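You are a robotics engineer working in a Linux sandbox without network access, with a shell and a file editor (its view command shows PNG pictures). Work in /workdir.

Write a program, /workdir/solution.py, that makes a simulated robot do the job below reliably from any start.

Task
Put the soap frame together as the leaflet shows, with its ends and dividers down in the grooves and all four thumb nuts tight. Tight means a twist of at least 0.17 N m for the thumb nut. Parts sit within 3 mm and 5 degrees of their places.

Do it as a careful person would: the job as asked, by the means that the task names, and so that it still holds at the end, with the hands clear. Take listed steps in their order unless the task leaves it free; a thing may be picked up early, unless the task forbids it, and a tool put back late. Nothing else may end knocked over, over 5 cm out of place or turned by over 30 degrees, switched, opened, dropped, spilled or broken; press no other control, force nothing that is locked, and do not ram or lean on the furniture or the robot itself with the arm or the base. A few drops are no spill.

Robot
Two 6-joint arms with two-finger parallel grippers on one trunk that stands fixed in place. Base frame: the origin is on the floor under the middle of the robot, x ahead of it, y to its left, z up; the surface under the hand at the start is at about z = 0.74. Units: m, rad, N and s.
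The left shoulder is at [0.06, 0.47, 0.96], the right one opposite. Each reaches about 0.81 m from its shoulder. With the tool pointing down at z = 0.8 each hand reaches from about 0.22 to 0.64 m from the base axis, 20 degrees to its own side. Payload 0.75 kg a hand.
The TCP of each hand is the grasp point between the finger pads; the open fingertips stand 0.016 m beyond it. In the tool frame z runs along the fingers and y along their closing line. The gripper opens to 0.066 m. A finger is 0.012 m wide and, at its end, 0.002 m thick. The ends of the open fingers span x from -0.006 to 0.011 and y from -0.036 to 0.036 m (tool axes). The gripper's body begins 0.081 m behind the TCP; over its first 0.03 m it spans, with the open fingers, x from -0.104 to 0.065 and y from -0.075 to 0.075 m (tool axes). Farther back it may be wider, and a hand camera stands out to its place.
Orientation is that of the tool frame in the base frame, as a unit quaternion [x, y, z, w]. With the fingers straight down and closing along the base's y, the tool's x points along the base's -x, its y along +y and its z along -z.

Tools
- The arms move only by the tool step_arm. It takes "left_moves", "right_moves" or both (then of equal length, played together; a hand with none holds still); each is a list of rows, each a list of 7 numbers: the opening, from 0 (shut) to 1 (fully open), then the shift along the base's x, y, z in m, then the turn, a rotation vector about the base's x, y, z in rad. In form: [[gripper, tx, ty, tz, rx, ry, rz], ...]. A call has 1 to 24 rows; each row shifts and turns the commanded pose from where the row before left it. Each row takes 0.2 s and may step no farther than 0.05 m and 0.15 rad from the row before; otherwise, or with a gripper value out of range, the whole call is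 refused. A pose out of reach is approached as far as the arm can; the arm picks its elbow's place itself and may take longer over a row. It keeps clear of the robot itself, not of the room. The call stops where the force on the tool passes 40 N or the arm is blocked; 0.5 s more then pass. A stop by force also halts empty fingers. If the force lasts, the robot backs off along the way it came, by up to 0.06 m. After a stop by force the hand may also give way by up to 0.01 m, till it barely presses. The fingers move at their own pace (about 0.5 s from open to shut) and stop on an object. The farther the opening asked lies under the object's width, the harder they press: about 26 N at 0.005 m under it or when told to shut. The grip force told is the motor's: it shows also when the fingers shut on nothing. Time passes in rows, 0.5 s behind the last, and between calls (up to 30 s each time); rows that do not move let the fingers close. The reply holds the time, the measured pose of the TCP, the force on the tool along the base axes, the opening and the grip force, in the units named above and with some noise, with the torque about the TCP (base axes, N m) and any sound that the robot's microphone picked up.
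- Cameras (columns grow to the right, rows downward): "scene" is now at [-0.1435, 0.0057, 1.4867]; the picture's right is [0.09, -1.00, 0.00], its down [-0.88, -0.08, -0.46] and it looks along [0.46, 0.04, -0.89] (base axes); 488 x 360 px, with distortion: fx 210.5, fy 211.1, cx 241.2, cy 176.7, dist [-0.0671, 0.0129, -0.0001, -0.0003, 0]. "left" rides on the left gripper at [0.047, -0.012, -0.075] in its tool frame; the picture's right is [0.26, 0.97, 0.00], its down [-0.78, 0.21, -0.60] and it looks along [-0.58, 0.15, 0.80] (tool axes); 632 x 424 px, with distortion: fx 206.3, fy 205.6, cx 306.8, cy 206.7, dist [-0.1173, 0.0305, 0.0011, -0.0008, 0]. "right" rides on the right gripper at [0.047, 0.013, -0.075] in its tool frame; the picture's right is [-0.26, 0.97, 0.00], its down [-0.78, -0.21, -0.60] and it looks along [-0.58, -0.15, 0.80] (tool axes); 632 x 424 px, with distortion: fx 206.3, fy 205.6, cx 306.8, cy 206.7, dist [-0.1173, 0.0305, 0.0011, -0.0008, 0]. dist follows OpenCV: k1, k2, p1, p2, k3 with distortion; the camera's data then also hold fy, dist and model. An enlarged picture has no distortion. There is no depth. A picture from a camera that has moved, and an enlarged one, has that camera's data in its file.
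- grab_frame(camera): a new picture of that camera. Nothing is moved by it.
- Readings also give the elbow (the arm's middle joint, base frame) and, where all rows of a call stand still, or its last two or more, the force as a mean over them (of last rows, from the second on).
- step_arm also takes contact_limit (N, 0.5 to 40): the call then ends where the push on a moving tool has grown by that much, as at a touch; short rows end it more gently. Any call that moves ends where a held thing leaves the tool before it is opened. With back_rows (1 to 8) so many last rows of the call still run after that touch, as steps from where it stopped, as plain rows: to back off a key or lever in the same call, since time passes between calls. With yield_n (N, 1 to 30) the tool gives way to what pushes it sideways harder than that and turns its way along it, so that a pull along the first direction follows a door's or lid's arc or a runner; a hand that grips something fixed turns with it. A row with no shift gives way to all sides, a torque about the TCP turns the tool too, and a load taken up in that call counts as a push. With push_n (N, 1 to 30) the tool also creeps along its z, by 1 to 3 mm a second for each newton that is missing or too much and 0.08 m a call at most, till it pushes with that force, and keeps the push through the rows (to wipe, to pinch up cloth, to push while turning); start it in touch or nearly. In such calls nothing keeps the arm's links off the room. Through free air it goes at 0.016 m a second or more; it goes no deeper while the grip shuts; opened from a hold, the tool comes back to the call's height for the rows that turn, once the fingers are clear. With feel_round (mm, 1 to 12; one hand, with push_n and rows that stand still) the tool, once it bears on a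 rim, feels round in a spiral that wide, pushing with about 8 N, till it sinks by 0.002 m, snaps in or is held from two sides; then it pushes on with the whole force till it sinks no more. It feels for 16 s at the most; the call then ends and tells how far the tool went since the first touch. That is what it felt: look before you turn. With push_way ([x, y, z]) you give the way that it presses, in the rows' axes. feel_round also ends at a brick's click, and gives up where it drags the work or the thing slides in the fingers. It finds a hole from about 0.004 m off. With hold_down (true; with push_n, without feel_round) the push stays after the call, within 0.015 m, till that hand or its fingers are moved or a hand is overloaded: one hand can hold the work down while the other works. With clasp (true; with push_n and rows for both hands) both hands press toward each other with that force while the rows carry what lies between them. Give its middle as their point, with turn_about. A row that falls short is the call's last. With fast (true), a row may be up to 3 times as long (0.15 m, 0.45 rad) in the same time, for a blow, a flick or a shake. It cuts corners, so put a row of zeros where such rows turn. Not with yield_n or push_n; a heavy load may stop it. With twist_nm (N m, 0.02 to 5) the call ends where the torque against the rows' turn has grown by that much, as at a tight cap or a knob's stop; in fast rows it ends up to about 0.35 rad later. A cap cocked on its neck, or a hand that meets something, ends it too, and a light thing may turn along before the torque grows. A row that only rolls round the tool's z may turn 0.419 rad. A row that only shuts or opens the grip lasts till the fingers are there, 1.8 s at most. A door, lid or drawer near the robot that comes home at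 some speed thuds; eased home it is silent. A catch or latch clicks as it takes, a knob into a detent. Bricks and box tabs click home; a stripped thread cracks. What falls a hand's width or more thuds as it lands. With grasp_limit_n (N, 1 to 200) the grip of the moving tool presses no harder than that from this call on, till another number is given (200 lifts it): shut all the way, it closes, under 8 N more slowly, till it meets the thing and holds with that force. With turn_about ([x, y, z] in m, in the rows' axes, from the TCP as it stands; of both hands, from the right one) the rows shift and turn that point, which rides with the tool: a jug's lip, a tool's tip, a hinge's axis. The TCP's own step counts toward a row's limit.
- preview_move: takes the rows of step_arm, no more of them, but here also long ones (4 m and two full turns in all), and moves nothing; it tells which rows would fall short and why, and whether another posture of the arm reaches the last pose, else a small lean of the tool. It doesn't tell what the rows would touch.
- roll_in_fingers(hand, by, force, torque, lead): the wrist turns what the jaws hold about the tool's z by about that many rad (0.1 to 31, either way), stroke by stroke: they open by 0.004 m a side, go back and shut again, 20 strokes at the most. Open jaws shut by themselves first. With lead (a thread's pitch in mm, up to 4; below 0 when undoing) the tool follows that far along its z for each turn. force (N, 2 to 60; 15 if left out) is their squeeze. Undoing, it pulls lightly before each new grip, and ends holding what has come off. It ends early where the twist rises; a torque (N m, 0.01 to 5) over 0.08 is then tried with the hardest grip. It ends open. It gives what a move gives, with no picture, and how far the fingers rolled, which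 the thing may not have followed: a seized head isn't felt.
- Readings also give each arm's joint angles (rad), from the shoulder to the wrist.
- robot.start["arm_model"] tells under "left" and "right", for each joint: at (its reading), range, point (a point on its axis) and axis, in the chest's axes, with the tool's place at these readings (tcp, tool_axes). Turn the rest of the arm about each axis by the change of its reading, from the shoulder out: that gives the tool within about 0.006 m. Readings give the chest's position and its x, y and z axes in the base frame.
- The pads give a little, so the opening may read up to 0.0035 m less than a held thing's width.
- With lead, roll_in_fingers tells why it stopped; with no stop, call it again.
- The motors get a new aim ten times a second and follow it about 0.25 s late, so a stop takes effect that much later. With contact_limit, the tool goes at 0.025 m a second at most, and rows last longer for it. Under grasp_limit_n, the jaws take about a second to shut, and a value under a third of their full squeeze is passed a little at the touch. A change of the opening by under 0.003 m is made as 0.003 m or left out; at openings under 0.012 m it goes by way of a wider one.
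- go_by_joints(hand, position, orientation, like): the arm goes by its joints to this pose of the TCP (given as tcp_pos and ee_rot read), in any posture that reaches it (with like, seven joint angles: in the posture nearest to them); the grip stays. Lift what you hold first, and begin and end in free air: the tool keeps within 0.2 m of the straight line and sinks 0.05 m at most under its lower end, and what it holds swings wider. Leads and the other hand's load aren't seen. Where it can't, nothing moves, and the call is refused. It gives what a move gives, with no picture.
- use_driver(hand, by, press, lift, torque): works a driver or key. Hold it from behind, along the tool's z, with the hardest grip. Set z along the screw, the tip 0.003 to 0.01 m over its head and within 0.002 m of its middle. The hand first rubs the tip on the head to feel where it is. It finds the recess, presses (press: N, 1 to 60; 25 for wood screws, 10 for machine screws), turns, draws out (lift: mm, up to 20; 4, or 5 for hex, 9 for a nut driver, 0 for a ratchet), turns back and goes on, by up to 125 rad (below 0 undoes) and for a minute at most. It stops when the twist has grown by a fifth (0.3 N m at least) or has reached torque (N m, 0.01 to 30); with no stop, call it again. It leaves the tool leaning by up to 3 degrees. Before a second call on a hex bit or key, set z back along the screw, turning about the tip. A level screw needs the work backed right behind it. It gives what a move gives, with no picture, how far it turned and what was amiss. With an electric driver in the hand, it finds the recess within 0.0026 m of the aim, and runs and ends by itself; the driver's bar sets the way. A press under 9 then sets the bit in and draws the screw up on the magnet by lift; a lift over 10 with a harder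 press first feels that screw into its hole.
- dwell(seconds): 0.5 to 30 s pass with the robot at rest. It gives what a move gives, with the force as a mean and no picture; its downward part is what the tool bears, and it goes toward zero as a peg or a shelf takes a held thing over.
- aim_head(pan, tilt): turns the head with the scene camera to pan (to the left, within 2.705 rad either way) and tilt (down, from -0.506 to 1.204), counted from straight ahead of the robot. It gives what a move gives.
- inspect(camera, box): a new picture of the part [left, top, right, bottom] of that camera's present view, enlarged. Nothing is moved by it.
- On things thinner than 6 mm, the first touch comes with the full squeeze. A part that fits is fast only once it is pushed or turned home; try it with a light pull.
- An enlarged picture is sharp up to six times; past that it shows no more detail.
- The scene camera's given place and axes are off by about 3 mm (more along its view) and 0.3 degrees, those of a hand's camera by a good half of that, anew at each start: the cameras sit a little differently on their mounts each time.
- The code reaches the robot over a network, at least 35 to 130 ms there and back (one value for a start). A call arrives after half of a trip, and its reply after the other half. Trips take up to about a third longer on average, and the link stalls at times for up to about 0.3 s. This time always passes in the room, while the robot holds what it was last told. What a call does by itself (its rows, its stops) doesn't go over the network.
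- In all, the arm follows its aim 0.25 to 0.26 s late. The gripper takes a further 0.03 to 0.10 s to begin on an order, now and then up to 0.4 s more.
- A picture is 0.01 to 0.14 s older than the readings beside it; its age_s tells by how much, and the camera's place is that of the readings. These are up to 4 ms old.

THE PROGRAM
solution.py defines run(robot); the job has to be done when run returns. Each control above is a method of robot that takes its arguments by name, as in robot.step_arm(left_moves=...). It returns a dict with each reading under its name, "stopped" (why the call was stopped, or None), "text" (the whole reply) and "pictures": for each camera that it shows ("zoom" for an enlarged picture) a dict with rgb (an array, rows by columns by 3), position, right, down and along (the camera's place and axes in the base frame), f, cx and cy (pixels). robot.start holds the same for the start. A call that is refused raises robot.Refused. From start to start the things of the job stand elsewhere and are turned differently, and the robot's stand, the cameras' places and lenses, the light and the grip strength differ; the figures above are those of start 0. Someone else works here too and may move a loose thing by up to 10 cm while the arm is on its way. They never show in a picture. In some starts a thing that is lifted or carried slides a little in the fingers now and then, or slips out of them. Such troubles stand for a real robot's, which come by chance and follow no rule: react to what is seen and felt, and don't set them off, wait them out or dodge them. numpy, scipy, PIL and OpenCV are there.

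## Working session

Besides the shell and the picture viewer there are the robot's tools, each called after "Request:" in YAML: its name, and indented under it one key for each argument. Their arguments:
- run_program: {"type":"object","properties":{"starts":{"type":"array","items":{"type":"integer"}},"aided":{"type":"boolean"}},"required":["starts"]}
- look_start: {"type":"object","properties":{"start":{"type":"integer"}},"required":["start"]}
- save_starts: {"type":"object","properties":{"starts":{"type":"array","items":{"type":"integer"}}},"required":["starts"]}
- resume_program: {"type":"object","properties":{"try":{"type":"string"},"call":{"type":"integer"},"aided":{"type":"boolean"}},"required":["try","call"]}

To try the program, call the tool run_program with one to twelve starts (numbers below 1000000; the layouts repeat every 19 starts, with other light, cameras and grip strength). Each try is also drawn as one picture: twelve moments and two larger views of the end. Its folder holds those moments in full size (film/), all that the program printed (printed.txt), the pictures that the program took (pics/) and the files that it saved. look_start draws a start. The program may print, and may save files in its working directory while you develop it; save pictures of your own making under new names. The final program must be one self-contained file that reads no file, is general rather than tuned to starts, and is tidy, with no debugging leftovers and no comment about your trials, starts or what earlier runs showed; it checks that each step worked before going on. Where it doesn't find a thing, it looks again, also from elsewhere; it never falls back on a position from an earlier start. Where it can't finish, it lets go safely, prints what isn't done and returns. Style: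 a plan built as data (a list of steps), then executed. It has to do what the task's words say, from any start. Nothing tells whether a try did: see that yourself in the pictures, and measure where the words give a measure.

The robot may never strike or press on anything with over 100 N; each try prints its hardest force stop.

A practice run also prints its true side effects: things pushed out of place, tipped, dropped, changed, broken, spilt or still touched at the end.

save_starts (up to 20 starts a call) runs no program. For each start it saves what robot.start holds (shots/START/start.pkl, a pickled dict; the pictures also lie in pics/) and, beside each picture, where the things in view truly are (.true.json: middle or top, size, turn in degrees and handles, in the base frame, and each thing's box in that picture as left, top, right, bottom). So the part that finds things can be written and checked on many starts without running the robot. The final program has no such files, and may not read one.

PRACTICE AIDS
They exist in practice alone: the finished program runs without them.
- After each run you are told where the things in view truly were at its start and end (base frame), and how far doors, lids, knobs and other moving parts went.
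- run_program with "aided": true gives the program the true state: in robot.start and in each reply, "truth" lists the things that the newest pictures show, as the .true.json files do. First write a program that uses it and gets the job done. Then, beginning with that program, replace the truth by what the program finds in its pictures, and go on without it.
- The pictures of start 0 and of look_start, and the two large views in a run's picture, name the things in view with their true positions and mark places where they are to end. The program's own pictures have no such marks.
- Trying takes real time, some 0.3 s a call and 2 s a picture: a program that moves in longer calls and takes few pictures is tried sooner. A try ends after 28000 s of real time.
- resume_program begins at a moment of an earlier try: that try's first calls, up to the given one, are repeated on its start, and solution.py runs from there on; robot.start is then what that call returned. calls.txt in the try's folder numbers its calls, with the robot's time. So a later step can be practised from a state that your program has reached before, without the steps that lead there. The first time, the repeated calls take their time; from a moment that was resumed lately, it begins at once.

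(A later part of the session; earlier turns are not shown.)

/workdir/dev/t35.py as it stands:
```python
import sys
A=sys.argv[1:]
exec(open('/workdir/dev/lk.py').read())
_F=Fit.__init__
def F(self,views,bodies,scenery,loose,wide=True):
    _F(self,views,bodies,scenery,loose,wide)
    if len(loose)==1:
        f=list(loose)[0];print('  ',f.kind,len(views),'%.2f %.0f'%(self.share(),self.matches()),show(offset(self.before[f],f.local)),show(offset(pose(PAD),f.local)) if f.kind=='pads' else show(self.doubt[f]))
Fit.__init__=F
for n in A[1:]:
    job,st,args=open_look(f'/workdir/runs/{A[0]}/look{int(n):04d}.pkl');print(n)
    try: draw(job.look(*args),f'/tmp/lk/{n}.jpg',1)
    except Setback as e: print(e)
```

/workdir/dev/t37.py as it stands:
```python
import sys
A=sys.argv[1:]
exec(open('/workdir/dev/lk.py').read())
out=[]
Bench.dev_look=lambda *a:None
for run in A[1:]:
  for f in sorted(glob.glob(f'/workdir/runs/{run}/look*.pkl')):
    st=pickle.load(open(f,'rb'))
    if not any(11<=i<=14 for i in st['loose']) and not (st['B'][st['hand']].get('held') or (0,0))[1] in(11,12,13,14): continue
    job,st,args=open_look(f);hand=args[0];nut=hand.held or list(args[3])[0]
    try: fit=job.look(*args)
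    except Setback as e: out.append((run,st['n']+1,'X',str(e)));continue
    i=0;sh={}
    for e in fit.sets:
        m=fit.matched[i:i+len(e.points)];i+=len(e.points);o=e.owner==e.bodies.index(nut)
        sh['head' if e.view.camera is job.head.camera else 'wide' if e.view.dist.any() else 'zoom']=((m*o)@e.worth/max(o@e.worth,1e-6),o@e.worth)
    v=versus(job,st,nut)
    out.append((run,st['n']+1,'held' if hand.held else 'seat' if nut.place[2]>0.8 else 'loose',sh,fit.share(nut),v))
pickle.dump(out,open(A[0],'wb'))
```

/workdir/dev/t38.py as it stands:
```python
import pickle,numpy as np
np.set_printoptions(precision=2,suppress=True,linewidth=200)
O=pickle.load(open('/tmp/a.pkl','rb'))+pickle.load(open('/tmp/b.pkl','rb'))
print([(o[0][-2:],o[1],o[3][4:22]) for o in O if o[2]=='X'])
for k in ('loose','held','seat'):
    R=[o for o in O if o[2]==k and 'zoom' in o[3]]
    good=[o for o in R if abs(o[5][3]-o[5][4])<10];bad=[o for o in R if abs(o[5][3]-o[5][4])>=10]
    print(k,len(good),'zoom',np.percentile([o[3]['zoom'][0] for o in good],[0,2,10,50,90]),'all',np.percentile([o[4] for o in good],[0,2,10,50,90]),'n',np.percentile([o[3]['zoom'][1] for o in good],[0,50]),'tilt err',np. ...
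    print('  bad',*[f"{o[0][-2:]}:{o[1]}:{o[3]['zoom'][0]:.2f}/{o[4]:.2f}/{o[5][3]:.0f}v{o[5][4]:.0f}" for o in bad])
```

```bash
cd /workdir && cat src/c_vision.py src/a_geom.py; cat dev/devtools.py; cat dev/cfg.py; cat build.sh
```

```text
# ---------------------------------------------------------------- fitting models to pictures

def camera_pose(picture):
    axes = np.c_[picture["right"], picture["down"], picture["along"]]
    return pose(picture["position"], Rotation.from_matrix(axes).as_matrix())


class View:
    """A picture and the camera (a Body) that took it."""

    def __init__(self, picture, camera):
        self.camera = camera
        self.rgb = np.asarray(picture["rgb"], np.float32)
        self.size = np.array(self.rgb.shape[1::-1])
        self.focal = np.array([picture["f"], picture.get("fy", picture["f"])])
        self.centre = np.array([picture["cx"], picture["cy"]])
        self.dist = np.array(picture.get("dist", np.zeros(5)), float)

    def project(self, points):
        p = carry(inv(self.camera.pose), points)
        x, y = np.moveaxis(p[..., :2] / np.maximum(p[..., 2:], 1e-4), -1, 0)
        k1, k2, p1, p2, k3 = self.dist
        r2 = x * x + y * y
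        gain = 1 + r2 * (k1 + r2 * (k2 + r2 * k3))
        bent = np.stack([x * gain + 2 * p1 * x * y + p2 * (r2 + 2 * x * x),
                         y * gain + 2 * p2 * x * y + p1 * (r2 + 2 * y * y)], -1)
        return bent * self.focal + self.centre

    def rays(self, pixels):
        flat = (np.asarray(pixels, float).reshape(-1, 1, 2) - self.centre) / self.focal
        if self.dist.any():
            stop = (cv2.TERM_CRITERIA_COUNT, 20, 0)
            flat = cv2.undistortPointsIter(flat, np.eye(3), self.dist, None, None, stop)
        return unit(np.c_[flat[:, 0], np.ones(len(flat))]) @ self.camera.pose[:3, :3].T

    def on_plane(self, pixels, z):
        rays, eye = self.rays(pixels), self.camera.place
        return eye + rays * ((z - eye[2]) / np.minimum(rays[:, 2:], -1e-3))

    def shows(self, pixels, border=3):
        return ((pixels > border) & (pixels < self.size - 1 - border)).all(-1)

    def colours(self, pixels):
        """Colours at an array of rows by columns of pixel positions."""
        return cv2.remap(self.rgb, pixels.astype(np.float32), None, cv2.INTER_LINEAR,
                         borderMode=cv2.BORDER_REPLICATE)


def cast(eye, rays, bodies):
    """Distance to what each ray meets first, and that surface's row in PALETTE."""
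    depth, label = np.full(len(rays), 9.0), np.zeros(len(rays), int)
    for body in bodies:
        at = body.pose
        start, ways = carry(inv(at), eye), rays @ at[:3, :3]
        for planes, middle, radius, material in body.shape.solids:
            to = middle - start
            near = np.flatnonzero(to @ to - (ways @ to) ** 2 < radius ** 2)
            if not len(near):
                continue
            slope = ways[near] @ planes[:, :3].T + 1e-12
            t = -(planes[:, :3] @ start + planes[:, 3]) / slope
            entries = np.where(slope < 0, t, -9.0)
            entry = entries.max(1)
            hit = (entry > 0) & (entry < np.where(slope > 0, t, 9.0).min(1)) & (entry < depth[near])
            upward = planes[entries[hit].argmax(1), :3] @ at[2, :3] > 0.7
            depth[near[hit]] = entry[hit]
            label[near[hit]] = 2 * material + ~upward
    return depth, label


def contrast_filters():
    """For each pair of surfaces, the colour weights that read 1 on a step between them.  The
    robot's outline is only roughly known, so it counts as any grey."""
    filters = np.zeros((len(PALETTE), len(PALETTE), 3))
    for (i, a), (j, b) in itertools.permutations(enumerate(PALETTE), 2):
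        scatter = 0.03 * (np.outer(a, a) + np.outer(b, b)) + 400 * np.eye(3)
        scatter += 1e5 * (ROBOT in (i // 2, j // 2))
        weights = np.linalg.solve(scatter, b - a)
        if weights @ (b - a) > 0.7:
            filters[i, j] = weights / (weights @ (b - a))
    return filters


ROBOT, SHINY = MATERIALS.index("robot"), (MATERIALS.index("brass"), MATERIALS.index("hole"))
FILTERS = contrast_filters()


class Edges:
    """The visible edge points of some bodies in one view, and steps in colour near them.

    The points of one edge err together, by as much as their body is `rough`, so each is worth
    the less the longer and nearer that edge is.
    """

    def __init__(self, view, bodies, scenery, pitch, rough):
        self.view, self.bodies = view, bodies
        eye = view.camera.place
        points, tangents, names = [], [], []
        for i, body in enumerate(bodies):
            at, sparse = body.pose, body.kind in ("board", "rack")
            for p, t in body.shape.samples(carry(inv(at), eye), pitch / view.focal[0] * (1 + sparse)):
                points.append(carry(at, p))
                tangents.append(t @ at[:3, :3].T)
                names.append((i, len(names)))
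        self.points = np.vstack(points)
        self.owner, self.edge = np.repeat(names, [len(p) for p in points], axis=0).T
        self.pixels = view.project(self.points)
        along = view.project(self.points + 1e-5 * np.vstack(tangents)) - self.pixels + 1e-12
        self.normals = unit(along)[:, ::-1] * (1, -1)
        self.labels = np.zeros((len(self.points), 2), int)
        self.keep(view.shows(self.pixels))
        if not len(self.points):
            return
        rays = view.rays([self.pixels + k * self.normals for k in (-1.2, 0, 1.2)])
        depth, label = (a.reshape(3, -1) for a in cast(eye, rays, scenery))
        self.labels = label[::2].T
        hidden = depth < norm(self.points - eye, axis=1) - 1.5 * MM
        self.keep(~hidden[1] & ~(hidden & (label // 2 == ROBOT)).any(0) & FILTERS[label[0], label[2]].any(1))
        self.blur = np.take(rough, self.owner) * view.focal[0] / norm(self.points - eye, axis=1)
        self.worth = 1 / (0.5 + np.bincount(self.edge)[self.edge] / 2 * (0.1 + self.blur ** 2))

    def keep(self, chosen):
        for name in ("points", "owner", "edge", "pixels", "normals", "labels"):
            setattr(self, name, getattr(self, name)[chosen])

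    def jacobian(self, frames):
        """How far each point goes across its edge, in pixels, when the frames are nudged."""
        slopes = [self.view.project(self.points + 1e-5 * axis) - self.pixels for axis in (X, Y, Z)]
        pull = np.einsum("anp,np->na", slopes, self.normals) / 1e-5
        blocks = []
        for frame in frames:
            sign = np.array([int(b.rides_on(frame)) for b in self.bodies]) - self.view.camera.rides_on(frame)
            at = frame.pose
            lever = np.cross(self.points - at[:3, 3], pull)
            blocks.append(sign[self.owner, None] * np.c_[pull @ at[:3, :3], lever @ at[:3, :3]])
        return np.hstack(blocks)

    def search(self, reach, count=4):
        """Offsets and weights of the best few steps within `reach` pixels of each point."""
        half = int(reach.max()) + 3
        steps = np.arange(-half, half + 1)
        line = self.pixels[:, None] + steps[:, None] * self.normals[:, None]
        along = self.normals[:, None, ::-1] * (1, -1)
        profile = sum(self.view.colours(line + k * along) for k in (-1, 0, 1)) / 3
        change = profile[:, 2:] - profile[:, :-2]
        response = np.einsum("nsc,nc->ns", change, FILTERS[tuple(self.labels.T)])
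        response = cv2.GaussianBlur(response, (5, 1), 0.8)
        response = np.where(np.isin(self.labels // 2, SHINY).all(1, keepdims=True), abs(response), response)
        before, here, after = response[:, :-2], response[:, 1:-1], response[:, 2:]
        at = steps[2:-2] + 0.5 * (after - before) / np.maximum(2 * here - before - after, 1e-6)
        peak = (here > before) & (here >= after) & (abs(at) <= reach[:, None])
        strength = np.where(peak, np.clip((here - 0.05) / 0.25, 0, 1) + 0.01 * here * (here > 0.05), 0)
        best = np.argsort(-strength, axis=1)[:, :count]
        return np.take_along_axis(at * peak, best, 1), np.take_along_axis(strength, best, 1)


def best_step(jac, offsets, weights, worth, blur, home, starts, span):
    """The step, in standard deviations, that lays most points on steps in colour."""
    n = jac.shape[1]
    x = span * np.random.default_rng(0).normal(size=(starts, n)) * (np.arange(starts) > 0)[:, None]
    width = span * norm(jac, axis=1)
    for share in ((0.5, 0.35, 0.25, 0.17, 0.11, 0.07, 0.04, 0.02) if starts > 1 else ()) + (0, 0, 0, 0):
        var = (share * width) ** 2 + blur ** 2 + 1.0
        miss = offsets - (x @ jac.T)[:, :, None]
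        p = weights * np.exp(-0.5 * miss ** 2 / var[:, None])
        total = p.sum(2)
        trust = worth * total / (total + 0.1) * (blur ** 2 + 1.0) / var
        aim = (p * offsets).sum(2) / (total + 1e-12)
        weighted = trust[:, None, :] * jac.T
        info = weighted @ jac + np.eye(n)
        x = np.linalg.solve(info, weighted @ aim[:, :, None] + home[:, None])[:, :, 0]
    best = np.argmax(np.log(total + 0.1) @ worth - 0.5 * ((x - home) ** 2).sum(1))
    return x[best], info[best]


class Fit:
    """Moves the frames in `loose`, each within its standard deviations, till the edges of
    `bodies` lie on those in the views.  All of `scenery` may hide them."""

    def __init__(self, views, bodies, scenery, loose, wide=True):
        frames = list(loose)
        scale = np.concatenate([loose[f] for f in frames]) + 1e-9
        self.before = {f: f.local for f in frames}
        self.tally = {body: np.zeros(2) for body in bodies}
        self.doubt = dict(loose)
        self.sets = []  # DEV
        rough = [(0.12 if body in loose or body.parent and body.parent.kind == "pads" else 0.3 if any(map(body.rides_on, loose)) else 0.7) * MM for body in bodies]
        rounds = [(1.0, 16, 12), (0.25, 6, 9)] if wide else [(1.0, 2, 9)]
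        for share, starts, pitch in rounds + [(0, 1, 7)]:
            sets = [e for e in (Edges(v, bodies, scenery, pitch, rough) for v in views) if len(e.points)]
            if not sets:
                return
            jacs = [e.jacobian(frames) * scale for e in sets]
            found = [e.search(np.clip(2.5 * share * norm(j, axis=1), 0, 90) + 3) for e, j in zip(sets, jacs)]
            jac, (offsets, weights) = np.vstack(jacs), map(np.vstack, zip(*found))
            home = np.concatenate([offset(f.local, self.before[f] if f.home is None else f.home) for f in frames])
            home = np.where(scale > 1e-8, home / scale, 0)
            worth, blur, owner = np.hstack([(e.worth, e.blur, e.owner) for e in sets])
            step, info = best_step(jac, offsets, weights, worth, blur, home, starts, share)
            for frame, part in zip(frames, (step * scale).reshape(-1, 6)):
                frame.local = nudged(frame.local, part)
        matched = ((abs(offsets - (jac @ step)[:, None]) < 1.4 + blur[:, None]) & (weights > 0.1)).any(1)
        for i, body in enumerate(bodies):
            self.tally[body] = np.array([matched & (owner == i), owner == i]) @ worth
        self.doubt = dict(zip(frames, (np.sqrt(np.diag(np.linalg.inv(info))) * scale).reshape(-1, 6)))
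        self.sets, self.matched, self.last = sets, matched, (jac, offsets, weights, step)  # DEV

    def matches(self, *bodies):
        return sum(self.tally[b][0] for b in bodies or self.tally)

    def count(self, *bodies):
        return sum(self.tally[b][1] for b in bodies or self.tally)

    def share(self, *bodies):
        """The part of these bodies' visible edges that the pictures bear out."""
        return self.matches(*bodies) / max(self.count(*bodies), 1)

    def undo(self):
        for frame, local in self.before.items():
            frame.local = local


"""Assemble the soap frame: two sides, two ends, three dividers, four thumb nuts.

The arms are soft and their readings are some degrees off, so every part and both
hands are located by fitting edge models of the kit to the camera pictures.  The
job itself is the list PLAN at the end of this file.
"""
import collections
import contextlib
import functools
import itertools

import cv2
import numpy as np
from scipy.spatial import ConvexHull
from scipy.spatial.transform import Rotation
from scipy.stats.qmc import Halton

# ---------------------------------------------------------------- rigid motions

MM = 0.001
DEG = np.pi / 180
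X, Y, Z = np.eye(3)
HALF_TURN = np.diag([-1.0, -1.0, 1.0, 1.0])
norm = np.linalg.norm


def unit(v):
    return v / norm(v, axis=-1, keepdims=True)


def wrap(angle, period=2 * np.pi):
    return (angle + period / 2) % period - period / 2


def rot(vector):
    return cv2.Rodrigues(np.asarray(vector, float))[0]


def rotvec(matrix):
    return Rotation.from_matrix(matrix).as_rotvec()


def pose(position=(0, 0, 0), rotation=None):
    t = np.eye(4)
    t[:3, 3] = position
    if rotation is not None:
        t[:3, :3] = rotation
    return t


def level(position, yaw):
    return pose(position, rot(Z * yaw))


def yaw_of(t):
    return np.arctan2(t[1, 0], t[0, 0])


def lean_of(t):
    return np.arccos(np.clip(abs(t[2, 2]), 0, 1))


def inv(t):
    return pose(-t[:3, :3].T @ t[:3, 3], t[:3, :3].T)


def carry(t, points):
    return np.asarray(points, float) @ t[:3, :3].T + t[:3, 3]


def shifted(t, shift):
    return pose(shift) @ t


def nudged(t, step):
    """The pose moved by a shift and a turn that are given in its own axes."""
    return t @ pose(step[:3], rot(step[3:]))


def offset(a, b):
    """The step for which nudged(a, step) is b."""
    d = inv(a) @ b
    return np.r_[d[:3, 3], rotvec(d[:3, :3])]


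def gap(a, b):
    """Shift and turn from pose a to pose b, in the base's axes."""
    return np.r_[b[:3, 3] - a[:3, 3], rotvec(b[:3, :3] @ a[:3, :3].T)]


def spread(shift, turn):
    """Six standard deviations, from millimetres and degrees."""
    return np.r_[np.ones(3) * shift * MM, np.ones(3) * turn * DEG]


def sliding(at, shift, turn):
    """The spread of a thing at this pose that can only slide and turn on a level surface."""
    return (spread([shift, shift, 0], [0, 0, turn]).reshape(2, 3) @ at[:3, :3] ** 2).ravel()


def slides(shift, shift_pitch, degrees, degree_pitch):
    """A grid of steps on a level surface, the least first."""
    shifts = np.arange(-shift, shift + MM, shift_pitch)
    steps = itertools.product(shifts, shifts, [0], [0], [0], np.arange(-degrees, degrees + 1, degree_pitch) * DEG)
    return sorted(map(np.array, steps), key=lambda step: norm(step * (1, 1, 0, 0, 0, 0.15)))



import pickle, time
np.set_printoptions(precision=2,suppress=True,linewidth=200)
def show(t): return np.r_[t[:3]/MM,t[3:]/DEG]
KIND={'studded frame base':'base','grooved side':'side','end board':'end','divider':'divider','thumb nut':'nut','soap frame work board':'board'}
def from_truth(tr):
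    return [Body(KIND[t['name']],level([*t['centre'][:2],BOARD_Z if KIND[t['name']]=='board' else t['foot_top_z'][0]],(t['yaw']+(90 if KIND[t['name']] in('end','divider') else 0))*DEG)) for t in tr if t['name'] in KIND]
def draw(fit,name,k=1.5):
    out=[];i=0
    for e in fit.sets:
        im=cv2.resize(e.view.rgb.clip(0,255).astype('u1'),None,fx=k,fy=k,interpolation=cv2.INTER_CUBIC)
        for p in e.pixels:
            cv2.circle(im,tuple(int(v) for v in ((p+0.5)*k-0.5)*16),16,(0,255,0) if fit.matched[i] else (255,0,0),-1,cv2.LINE_AA,4);i+=1
        out.append(np.pad(im,((0,int(424*k)-im.shape[0]),(0,int(632*k)-im.shape[1]),(0,0))))
    if not out: return
    if len(out)%2: out.append(out[0]*0)
    cv2.imwrite(name,np.vstack([np.hstack(out[i:i+2]) for i in range(0,len(out),2)])[...,::-1])
np.set_printoptions(precision=1)
def _dev_look(self,hand,fit,loose):
    draw(fit,f'fit{self.link.n:04d}.jpg',1.0)
    e=(gap(hand.read,hand.pose).reshape(2,3)@hand.heading(hand.read)).ravel()
    LOG(self.link.n,'  look',hand.name[0],'derr',show(e-hand.error),'sh %.2f'%fit.share(),*[f"{f.kind}:{show(offset(pose(PAD),f.local)) if f.kind=='pads' else ''}{fit.share(*[b for b in fit.tally if b.rides_on(f)]):.2f}" for f in loose])
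def _dev_survey(self,views):
    sc=self.scene
    f=Fit(views,sc.things(),sc.scenery(),{sc.board:spread(0,0)},wide=False);draw(f,f'survey{self.link.n:04d}.jpg',1.0)
    print(self.link.n,'survey lost',[b.kind for b in sc.lost],'leaflet',sc.leaflet.place[:2]*1000,round(yaw_of(sc.leaflet.pose)/DEG))
    LOG(' '.join(f"{b.kind[:2]}{b.place*1000}y{yaw_of(b.pose)/DEG:.0f}t{np.arccos(np.clip(b.pose[2,2],-1,1))/DEG:.0f}s{f.share(b):.2f}" for b in sc.things() if b.parent is None))
def gs(g): return f"({carry(g,PAD)[0]/MM:.0f},{np.arctan2(g[2,0],-g[2,2])/DEG:.0f})"
def _dev_action(self,c):
    save(self)
    a=c.arguments
    print(self.link.n,'t%.0f'%self.link.last.get('time_s',0),c.action,getattr(a[0],'name',''),'%.0f'%c.cost,'' if c.action in('move_aside','make_room') else gs(a[3]) if c.action=='pick' else gs(a[2]) if c.action=='hand_over' else gs(a[0].grasp) if a[0].held else '')
Bench.dev_look,Bench.dev_survey,Bench.dev_action=_dev_look,_dev_survey,_dev_action
def _dev_truth(self,kind):
    T=[t for t in self.link.last.get('truth') or [] if KIND.get(t['name'])==kind]
    if not T: return ''
    t=min(T,key=lambda t:min(norm(h.place-t['centre']) for h in self.hands));return f"T{t['centre']}{t['yaw']:.0f},{t['tilt']}"
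Bench.dev_truth=_dev_truth
import builtins,io,os,glob,traceback
def LOG(*a,**k):
    with open('detail.txt','a') as f: builtins.print(*a,**k,file=f)
print=LOG
def bodies_of(job):
    sc=job.scene
    return [sc.leaflet,*sc.kit,job.head.camera,*job.scene.seats.values(),*[b for h in job.hands for b in (h,h.pads,h.eye.camera)]]
def state_of(job):
    B=bodies_of(job);ix=lambda b:None if b is None else B.index(b)
    st=dict(n=job.link.n,step=job.dev_step,lost=[ix(b) for b in job.scene.lost],B=[{k:(('B',ix(v)) if isinstance(v,Body) else v) for k,v in vars(b).items() if k in('local','parent','held','part','error','learned','aim','opening','tight','home')} for b in B])
    return st
def save(job): pickle.dump(state_of(job),open(f'state{job.link.n:04d}.pkl','wb'))
def restore(job,st):
    B=bodies_of(job)
    for b,d in zip(B,st['B']):
        for k,v in d.items(): setattr(b,k,B[v[1]] if isinstance(v,tuple) else v)
    job.scene.lost={B[i] for i in st['lost']};job.link.n=st['n']
_look=Bench.look
def _snap(self,hand,views=(),doubt=1.0,loose=None):
    if SNAP:
        B=bodies_of(self);st=state_of(self)
        st.update(reading=self.link.reading,hand=B.index(hand),views=[(v.number,B.index(v.camera)) for v in views],wide=self.link.n+1,doubt=doubt,loose={B.index(b):a for b,a in (loose or {}).items()})
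        pickle.dump(st,open(f'look{self.link.n+1:04d}.pkl','wb'))
    return _look(self,hand,views,doubt,loose)
Bench.look=_snap;SNAP=True
_zoom=Eye.zoom
def _z(self,*a,**k):
    v=_zoom(self,*a,**k);v.number=self.link.n;return v
Eye.zoom=_z
class Fake:
    def __init__(s,robot,start): s.r=robot;s.start=start
    def __getattr__(s,n): return getattr(s.r,n)
RESUME=None;STOP=99;EXP=None
def run(robot):
    t0=time.time();first=0
    if RESUME:
        d=f'/workdir/runs/{RESUME[0]}/';job=Job(Fake(robot,pickle.load(open(d+'start.pkl','rb'))))
        st=pickle.load(open(d+f'state{RESUME[1]:04d}.pkl','rb'));restore(job,st);first=st['step']
        for h in job.hands: h.take_reading(robot.start)
    else: job=Job(robot)
    job.link.last=robot.start;job.link.reading={k:v for k,v in robot.start.items() if k!='pictures'}
    pickle.dump(job.link.robot.start,open('start.pkl','wb'))
    try:
        job.dev_step=first
        if EXP: return EXP(job)
        for i,step in list(enumerate(PLAN))[first:STOP]:
            job.dev_step=i;save(job);print('==',i,step[0].__name__,*step[1:],'call',job.link.n,'real %.0f cpu %.0f'%(time.time()-t0,time.process_time()))
            if not attempt(job,step): builtins.print('GAVE UP at',i,step[1:]);break
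        if STOP>50: attempt(job,(Job.stand_clear,),tries=3);builtins.print(job.undone())
    except Exception: print(traceback.format_exc());builtins.print('CRASH',traceback.format_exc()[-300:])
    finally:
        save(job);pickle.dump(job.link.log,open('log.pkl','wb'));builtins.print('real %.0f cpu %.0f'%(time.time()-t0,time.process_time()))
STOP=99
#!/bin/bash
# usage: build.sh [extra file]
cd /workdir; cat src/[a-y]_*.py dev/devtools.py $1 > solution.py; python3 -m py_compile solution.py
```

```bash
cd /workdir && cat t34.py t35.py t37.py t38.py; cat dev/sub.py
```

```text
def sub(f,a,b,n=1):
    f=f if '/' in f else __import__('glob').glob(f'/workdir/src/{f}_*.py')[0]
    s=open(f).read();assert s.count(a)>=1,(f,a);open(f,'w').write(s.replace(a,b) if n==0 else s.replace(a,b,n))
def between(f,a,b,new):
    f=f if '/' in f else __import__('glob').glob(f'/workdir/src/{f}_*.py')[0]
    s=open(f).read();i=s.index(a);j=s.index(b,i+1) if b else len(s);open(f,'w').write(s[:i]+new+s[j:])cat: t34.py: No such file or directory
cat: t35.py: No such file or directory
cat: t37.py: No such file or directory
cat: t38.py: No such file or directory
```

```bash
cd /workdir/dev && cat t34.py t35.py t37.py t38.py t33.py; grep -n "nut" ../src/b_kit.py
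```

```text
exec(open('/workdir/dev/lk.py').read())
def open_state(run,n):
    job=Job(Stub(pickle.load(open(f"/workdir/runs/{run}/start.pkl",'rb'))))
    st=pickle.load(open(f'/workdir/runs/{run}/state{n:04d}.pkl','rb'));restore(job,st);job.dev_step=0
    P,R=run_data(run);m=n
    while 'left_tcp_pos' not in R[m]: m-=1
    for h in job.hands: h.take_reading(R[m])
    return job
if __name__=='__main__' and not globals().get('LIB'):
  for n in (205,220):
    job=open_state('020_start15',n);L,R=job.hands
    r=Router(job.hands,job.scene,job.scene.seats['first end'])
    print(n,job.scene.base.place,yaw_of(job.scene.base.pose)/DEG,r.seat.place)
    for h in job.hands: print(h.name,[(round(c),gs(g)) for c,g in r.table(h,0)])
    c=r.next_action();print(c.cost,c.action)
    if R.held:
        print(show(offset(grasps_of('end')[0],R.grasp)),carry(R.grasp,PAD)/MM)
        g=R.grasp
    else: g=c.arguments[3];o=r.onward(R,g,1);print(o.action,gs(o.arguments[2]),carry(g,PAD)/MM)
    for c,on in r.table(L,0):
        for t in ALIKE['end']:
            l=t@on;d=l[:3,2]@g[:3,2]
            if d<0.75: print(gs(l),round(d,2),round(clearance(roomy_gripper(opening_for('end',l)),l,[open_gripper('end',np.eye(4),g)],0.02)/MM,1),r.meeting({L:l,R:g}) is not None,end='; ')
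    print()
import sys
A=sys.argv[1:]
exec(open('/workdir/dev/lk.py').read())
_F=Fit.__init__
def F(self,views,bodies,scenery,loose,wide=True):
    _F(self,views,bodies,scenery,loose,wide)
    if len(loose)==1:
        f=list(loose)[0];print('  ',f.kind,len(views),'%.2f %.0f'%(self.share(),self.matches()),show(offset(self.before[f],f.local)),show(offset(pose(PAD),f.local)) if f.kind=='pads' else show(self.doubt[f]))
Fit.__init__=F
for n in A[1:]:
    job,st,args=open_look(f'/workdir/runs/{A[0]}/look{int(n):04d}.pkl');print(n)
    try: draw(job.look(*args),f'/tmp/lk/{n}.jpg',1)
    except Setback as e: print(e)
import sys
A=sys.argv[1:]
exec(open('/workdir/dev/lk.py').read())
out=[]
Bench.dev_look=lambda *a:None
for run in A[1:]:
  for f in sorted(glob.glob(f'/workdir/runs/{run}/look*.pkl')):
    st=pickle.load(open(f,'rb'))
    if not any(11<=i<=14 for i in st['loose']) and not (st['B'][st['hand']].get('held') or (0,0))[1] in(11,12,13,14): continue
    job,st,args=open_look(f);hand=args[0];nut=hand.held or list(args[3])[0]
    try: fit=job.look(*args)
    except Setback as e: out.append((run,st['n']+1,'X',str(e)));continue
    i=0;sh={}
    for e in fit.sets:
        m=fit.matched[i:i+len(e.points)];i+=len(e.points);o=e.owner==e.bodies.index(nut)
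        sh['head' if e.view.camera is job.head.camera else 'wide' if e.view.dist.any() else 'zoom']=((m*o)@e.worth/max(o@e.worth,1e-6),o@e.worth)
    v=versus(job,st,nut)
    out.append((run,st['n']+1,'held' if hand.held else 'seat' if nut.place[2]>0.8 else 'loose',sh,fit.share(nut),v))
pickle.dump(out,open(A[0],'wb'))
import pickle,numpy as np
np.set_printoptions(precision=2,suppress=True,linewidth=200)
O=pickle.load(open('/tmp/a.pkl','rb'))+pickle.load(open('/tmp/b.pkl','rb'))
print([(o[0][-2:],o[1],o[3][4:22]) for o in O if o[2]=='X'])
for k in ('loose','held','seat'):
    R=[o for o in O if o[2]==k and 'zoom' in o[3]]
    good=[o for o in R if abs(o[5][3]-o[5][4])<10];bad=[o for o in R if abs(o[5][3]-o[5][4])>=10]
    print(k,len(good),'zoom',np.percentile([o[3]['zoom'][0] for o in good],[0,2,10,50,90]),'all',np.percentile([o[4] for o in good],[0,2,10,50,90]),'n',np.percentile([o[3]['zoom'][1] for o in good],[0,50]),'tilt err',np.percentile([abs(o[5][3]-o[5][4]) for o in good],[50,90,100]))
    print('  bad',*[f"{o[0][-2:]}:{o[1]}:{o[3]['zoom'][0]:.2f}/{o[4]:.2f}/{o[5][3]:.0f}v{o[5][4]:.0f}" for o in bad])
# the plan with ideal actions
import sys,os;A=sys.argv[1:];sys.argv=sys.argv[:1]
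exec(open('/workdir/dev/t18.py').read())
class Ideal(Job):
    def __init__(s,k):
        s.link,s.scene=world(k);s.hands=s.link.hands;s.o=''
        s.scene.robot=[b for h in s.hands for b in (h,*h.limbs)]
    def dev_action(s,c):
        if c.action=='pick': s.o+=f"{c.cost:.0f}{c.arguments[0].name[0].upper()}{gs(c.arguments[3])}"
        if c.action in('make_room','move_aside'): s.o+=c.action.upper()
    def pick(s,h,p,t,g): p.attach(None);p.pose=p.pose@t;h.pose=p.pose@g;h.take(p)
    def hand_over(s,h,t,g,at): p=h.held;h.drop();t.pose=p.pose@g;t.take(p);s.o+='>'
    def set_down(s,h,at): p=h.held;h.drop();p.pose=pose(at[:3,3]);s.o+='_'
    def insert(s,h,seat,turn): p=h.held;h.drop();p.pose=seat.pose;seat.accept(p)
    def slide_base(s,h,side,g,goal): s.o+=f"S{h.name[0]}{gs(g)}{show(gap(s.scene.base.pose,goal))[[0,1,5]].round()}";s.scene.base.pose=goal
    def tighten(s,seat):
        seat.tight=True
        if not any(can_turn_nut(h,seat.place,s.scene.obstacles(s.scene.base),0.008) for h in s.hands): s.o+='CANT'
for k in map(int,A):
    j=Ideal(k);t0=time.time()
    for f,*a in PLAN[1:]:
        if f.__name__.startswith('survey'): continue
        if f is Job.place: j.o+=' '+a[0].split()[1][0]+':'
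        for i in range(2):
            try: f(j,*a);break
            except Setback as e: j.o+='!'+str(e)[:8]
    print(k,j.o.replace('(-28,-48)','c').replace('(0,0)','').replace('-0,','').replace('(0,','('),'%.0fs'%(time.time()-t0),flush=True)
11:THICK = {"side": SIDE_THICK, "end": 0.009, "divider": 0.004, "nut": 0.024}
170:def nut_shape():
232:          "rack": rack_shape(), "base": base_shape(), "side": side_shape(), "nut": nut_shape(),
```

```bash
cd /workdir && sed -n 1,40p src/b_kit.py; sed -n 165,279p src/b_kit.py; cat dev/lk.py
```

```text
# ---------------------------------------------------------------- the kit

TABLE_Z = 0.740
BOARD = np.array([0.84, 0.34, 0.009])
BOARD_Z = TABLE_Z + BOARD[2]
BASE, BASE_ROUNDING = np.array([0.27, 0.13, 0.02]), 0.002
STUD_X, STUD_Y, STUD_R, SHANK_TOP, STUD_TOP = 0.117, 0.044, 0.003, 0.076, 0.093
SIDE_LENGTH, SIDE_THICK, WALL = 0.26, 0.018, 0.06
HOLE_R, GROOVE_DEPTH, GROOVE_PLAY = 0.0038, 0.005, 0.0016
PLATE_WIDTH, PLATE_ROUNDING = 0.078, 0.001
THICK = {"side": SIDE_THICK, "end": 0.009, "divider": 0.004, "nut": 0.024}
GROOVES = {"end": (-0.094, 0.094), "divider": (-0.046, 0.0, 0.046)}
RACK = [(kind, 0.185 + 0.046 * i, -0.08) for i, kind in enumerate(["end"] * 2 + ["divider"] * 3)]
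RAIL = np.array([0.006, 0.06, 0.014])
LEAFLET, LEAFLET_SLOPE = np.array([0.42, 0.193, 0.265]), 60 * DEG
FULL_OPENING, PAD = 0.066, np.array([0.0035, 0, 0.008])
NUT_R, KNURL_R, NUT_TOP, COLLAR_R, COLLAR_TOP, BORE_R = 0.01185, 0.0124, 0.016, 0.0078, 0.0052, 0.0041
THREAD_START, PITCH = 0.0062, 0.001

# Each material's kind of tint, and its usual colour on faces that look up and on the others.
ANY, DARK, LIGHT, WOOD, TEAL, BRASS = range(6)
COLOURS = {
    "table": (LIGHT, (185, 188, 185), (185, 188, 185)),
    "board": (DARK, (92, 106, 104), (75, 65, 48)),
    "white": (LIGHT, (215, 215, 210), (120, 121, 115)),
    "wood": (WOOD, (208, 168, 115), (120, 92, 52)),
    "rail": (WOOD, (130, 105, 72), (70, 56, 36)),
    "teal": (TEAL, (58, 170, 162), (22, 85, 78)),
    "brass": (BRASS, (200, 170, 70), (105, 85, 28)),
    "steel": (ANY, (170, 170, 168), (135, 135, 132)),
    "hole": (ANY, (50, 35, 18), (50, 35, 18)),
    "paper": (ANY, (200, 200, 198), (200, 200, 198)),
    "ink": (ANY, (110, 110, 108), (110, 110, 108)),
    "finger": (ANY, (35, 35, 35), (35, 35, 35)),
    "robot": (ANY, (35, 35, 35), (35, 35, 35)),
}
MATERIALS = list(COLOURS)
TINTS = np.array([tint for tint, *_ in COLOURS.values()])
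PALETTE = np.array([colours for _, *colours in COLOURS.values()], float).reshape(-1, 3)

    """Its width lies along x and its thickness along y."""
    size = np.array([PLATE_WIDTH, THICK[kind], WALL])
    return Shape().rounded_block(material, size * (-0.5, -0.5, 0), size * (0.5, 0.5, 1), PLATE_ROUNDING)


def nut_shape():
    profile = [(COLLAR_TOP, KNURL_R), (NUT_TOP - 0.8 * MM, KNURL_R), (NUT_TOP, NUT_R)]
    shape = Shape().lathed("brass", 0, 0, profile)
    shape.rings += [(0, 0, COLLAR_TOP, KNURL_R), (0, 0, NUT_TOP, NUT_R)]
    shape.rods.append((0, 0, COLLAR_TOP, NUT_TOP - MM, KNURL_R))
    shape.cylinder("brass", 0, 0, COLLAR_R, 0, COLLAR_TOP, rings=(0,))
    return shape.cylinder("hole", 0, 0, BORE_R, -2e-5, NUT_TOP + 2e-5, rings=(0, NUT_TOP), flanks=False)


def leaflet_shape():
    """It stands like a roof with its ridge along x; the face toward -y is ruled into panels."""
    x, y, z = LEAFLET * (0.5, 0.5, 1)
    gable = (-y, 0), (y, 0), (z / np.tan(LEAFLET_SLOPE) - y, z)
    shape = Shape().solid("paper", [(end, *point) for end in (-x, x) for point in gable])
    face = pose((0, -y, 0), rot(X * LEAFLET_SLOPE))
    columns, rows = np.linspace(-0.201, 0.201, 5), np.linspace(0.011, 0.275, 3)
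    lines = [((u, rows[0], 0), (u, rows[-1], 0), X) for u in columns]
    for a, b, across in np.array(lines + [((columns[0], v, 0), (columns[-1], v, 0), Y) for v in rows]):
        borders = [carry(face, (a + side * across, b + side * across)) for side in (-2 * MM, 2 * MM)]
        shape.solid("ink", np.vstack([np.vstack(borders) + lift * Z for lift in (0, MM / 2)])).edges += borders
    return shape


def trunk_shape():
    """The deck and the pedestals that the arms stand on."""
    shape = Shape().box("robot", (-0.2, -0.66, 0.79), (0.193, 0.66, 0.825))
    for y in (-0.47, 0.47):
        shape.cylinder("robot", 0.06, y, 0.11, 0.82, 0.845).cylinder("robot", 0.06, y, 0.075, 0.82, 1.0)
    return shape


def finger_points(sections, width, sign):
    return [(x * MM, sign * (width / 2 + y * MM), z * MM) for z, xs, ys in sections for x in xs for y in ys]


def fingertip_shape():
    """The ends of the open fingers, with the edges that their own camera sees."""
    shape = Shape()
    for sign in (-1, 1):
        p = finger_points([FINGERTIP, (-6, (-8.6, 13.3), (1.7, 10.5))], FULL_OPENING, sign)
        shape.solid("finger", p).edges += [(p[4], p[0]), (p[0], p[2]), (p[2], p[3]), (p[3], p[7])]
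    return shape


@functools.lru_cache(maxsize=None)
def gripper_shape(millimetres, margin=0.0):
    """Fingers, rail, both cameras and wrist of a gripper at this opening, in the tool's axes."""
    shape = Shape()
    for sign, sections in itertools.product((-1, 1), FINGER):
        shape.solid("robot", finger_points(sections, millimetres * MM, sign))
    for low, high in GRIPPER_BOXES * MM:
        shape.box("robot", low - margin, high + margin)
    return shape


# In millimetres and the tool's axes; a finger's cross-section is its z, x span and y span.
FINGERTIP = (16, (-1.2, 8.8), (-0.2, 1.4))
FINGER = [[FINGERTIP, (-45, (-22, 22), (4, 27))],
          [(-35, (-18, 22), (4, 24)), (-50, (-27, 31), (4, 27)), (-73, (-19, 22), (4, 27))]]
GRIPPER_BOXES = np.array([[(-25, -75, -101), (30, 75, -73)], [(30, -25, -94), (65, 25, -68)],
                          [(-113, -23, -137), (-20, 23, -93)], [(-36, -36, -225), (36, 36, -101)]])
SHAPES = {"board": Shape().block("board", BOARD * (-0.5, -0.5, -1), BOARD * (0.5, 0.5, 0)),
          "rack": rack_shape(), "base": base_shape(), "side": side_shape(), "nut": nut_shape(),
          "end": plate_shape("end", "wood"), "divider": plate_shape("divider", "teal"),
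          "leaflet": leaflet_shape(), "trunk": trunk_shape(), "fingertips": fingertip_shape(),
          "table": Shape().box("table", (0, -0.7, TABLE_Z - 0.2), (1.0, 0.9, TABLE_Z)),
          "limb": Shape().box("robot", (-0.03, -0.03, -0.03), (0.03, 0.03, 0.33))}


def clearance(shape, at, bodies, most=0.03):
    """The least gap between a shape at this pose and the bodies; `most` if it is wider."""
    middle, wire = carry(at, shape.middle), carry(at, shape.wire)
    for body in bodies:
        other, there = body.shape, body.pose
        if norm(carry(there, other.middle) - middle) < shape.radius + other.radius + most:
            most = other.distance(carry(inv(there), wire), most)
            most = shape.distance(carry(inv(at) @ there, other.wire), most)
    return most


class Body:
    """Something with a pose, given in its parent's axes or else in the base frame.  A part
    that sits in the frame also has a home, the middle of its play there."""

    def __init__(self, kind, local=None, parent=None):
        self.kind, self.shape, self.parent = kind, SHAPES.get(kind), parent
        self.local = np.eye(4) if local is None else local
        self.home = None

    @property
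    def pose(self):
        return self.local if self.parent is None else self.parent.pose @ self.local

    @pose.setter
    def pose(self, value):
        self.local = value if self.parent is None else inv(self.parent.pose) @ value

    @property
    def place(self):
        return self.pose[:3, 3]

    def attach(self, parent):
        now = self.pose
        self.parent = parent
        self.pose = now

    def rides_on(self, other):
        return self is other or (self.parent is not None and self.parent.rides_on(other))


# helper: restore a look snapshot with the present sources
exec(open('/workdir/dev/lib.py').read())
import builtins,os
os.makedirs('/tmp/lk',exist_ok=True);os.chdir('/tmp/lk')
exec(open('/workdir/dev/devtools.py').read());print=builtins.print
class Stub:
    def __init__(s,start): s.start=start
    def grab_frame(s,camera): return {'pictures':{camera:load(s.wide)}}
JOBS={};SNAP=False
@functools.lru_cache(None)
def run_data(run):
    d=f'/workdir/runs/{run}/'
    calls=[e for e in pickle.load(open(d+'log.pkl','rb')) if e[1]=='call']
    pics=sorted((p for p in glob.glob(d+'pics/*.png') if not os.path.basename(p).startswith('000')),key=lambda p:int(os.path.basename(p).split('_')[0]))
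    ns=[e[0] for e in calls if e[2] in('inspect','grab_frame')]
    return dict(zip(ns[::-1],pics[::-1])),{e[0]:e[4] for e in calls}
def open_look(f):
    st=pickle.load(open(f,'rb'))
    if 'run' not in st:
        st['run']=f.split('/')[-2];P,R=run_data(st['run'])
        st['truth']=R[st['wide']].get('truth');st['wide']=P[st['wide']];st['views']=[(P[n],c) for n,c in st['views']]
    if st['run'] not in JOBS: JOBS[st['run']]=Job(Stub(pickle.load(open(f"/workdir/runs/{st['run']}/start.pkl",'rb'))))
    job=JOBS[st['run']];restore(job,st);job.dev_step=0
    for h in job.hands: h.take_reading(st['reading'])
    B=bodies_of(job);job.link.robot.wide=st['wide']
    return job,st,(B[st['hand']],[View(load(f),B[c]) for f,c in st['views']],st['doubt'],{B[i]:a for i,a in st['loose'].items()})
def versus(job,st,part):
    c=carry(part.pose,part.shape.middle);base=job.scene.base
    T=[t for t in st['truth'] if KIND.get(t['name'])==part.kind];b=[t for t in st['truth'] if 'base' in t['name']]
    t=min(T,key=lambda t:norm(t['centre']-c))
    d=c-t['centre']
    if b: d[:2]-=base.place[:2]-b[0]['centre'][:2]
    return np.r_[d@level((0,0,0),yaw_of(part.pose))[:3,:3]/MM,lean_of(part.pose)/DEG,t['tilt']]
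```

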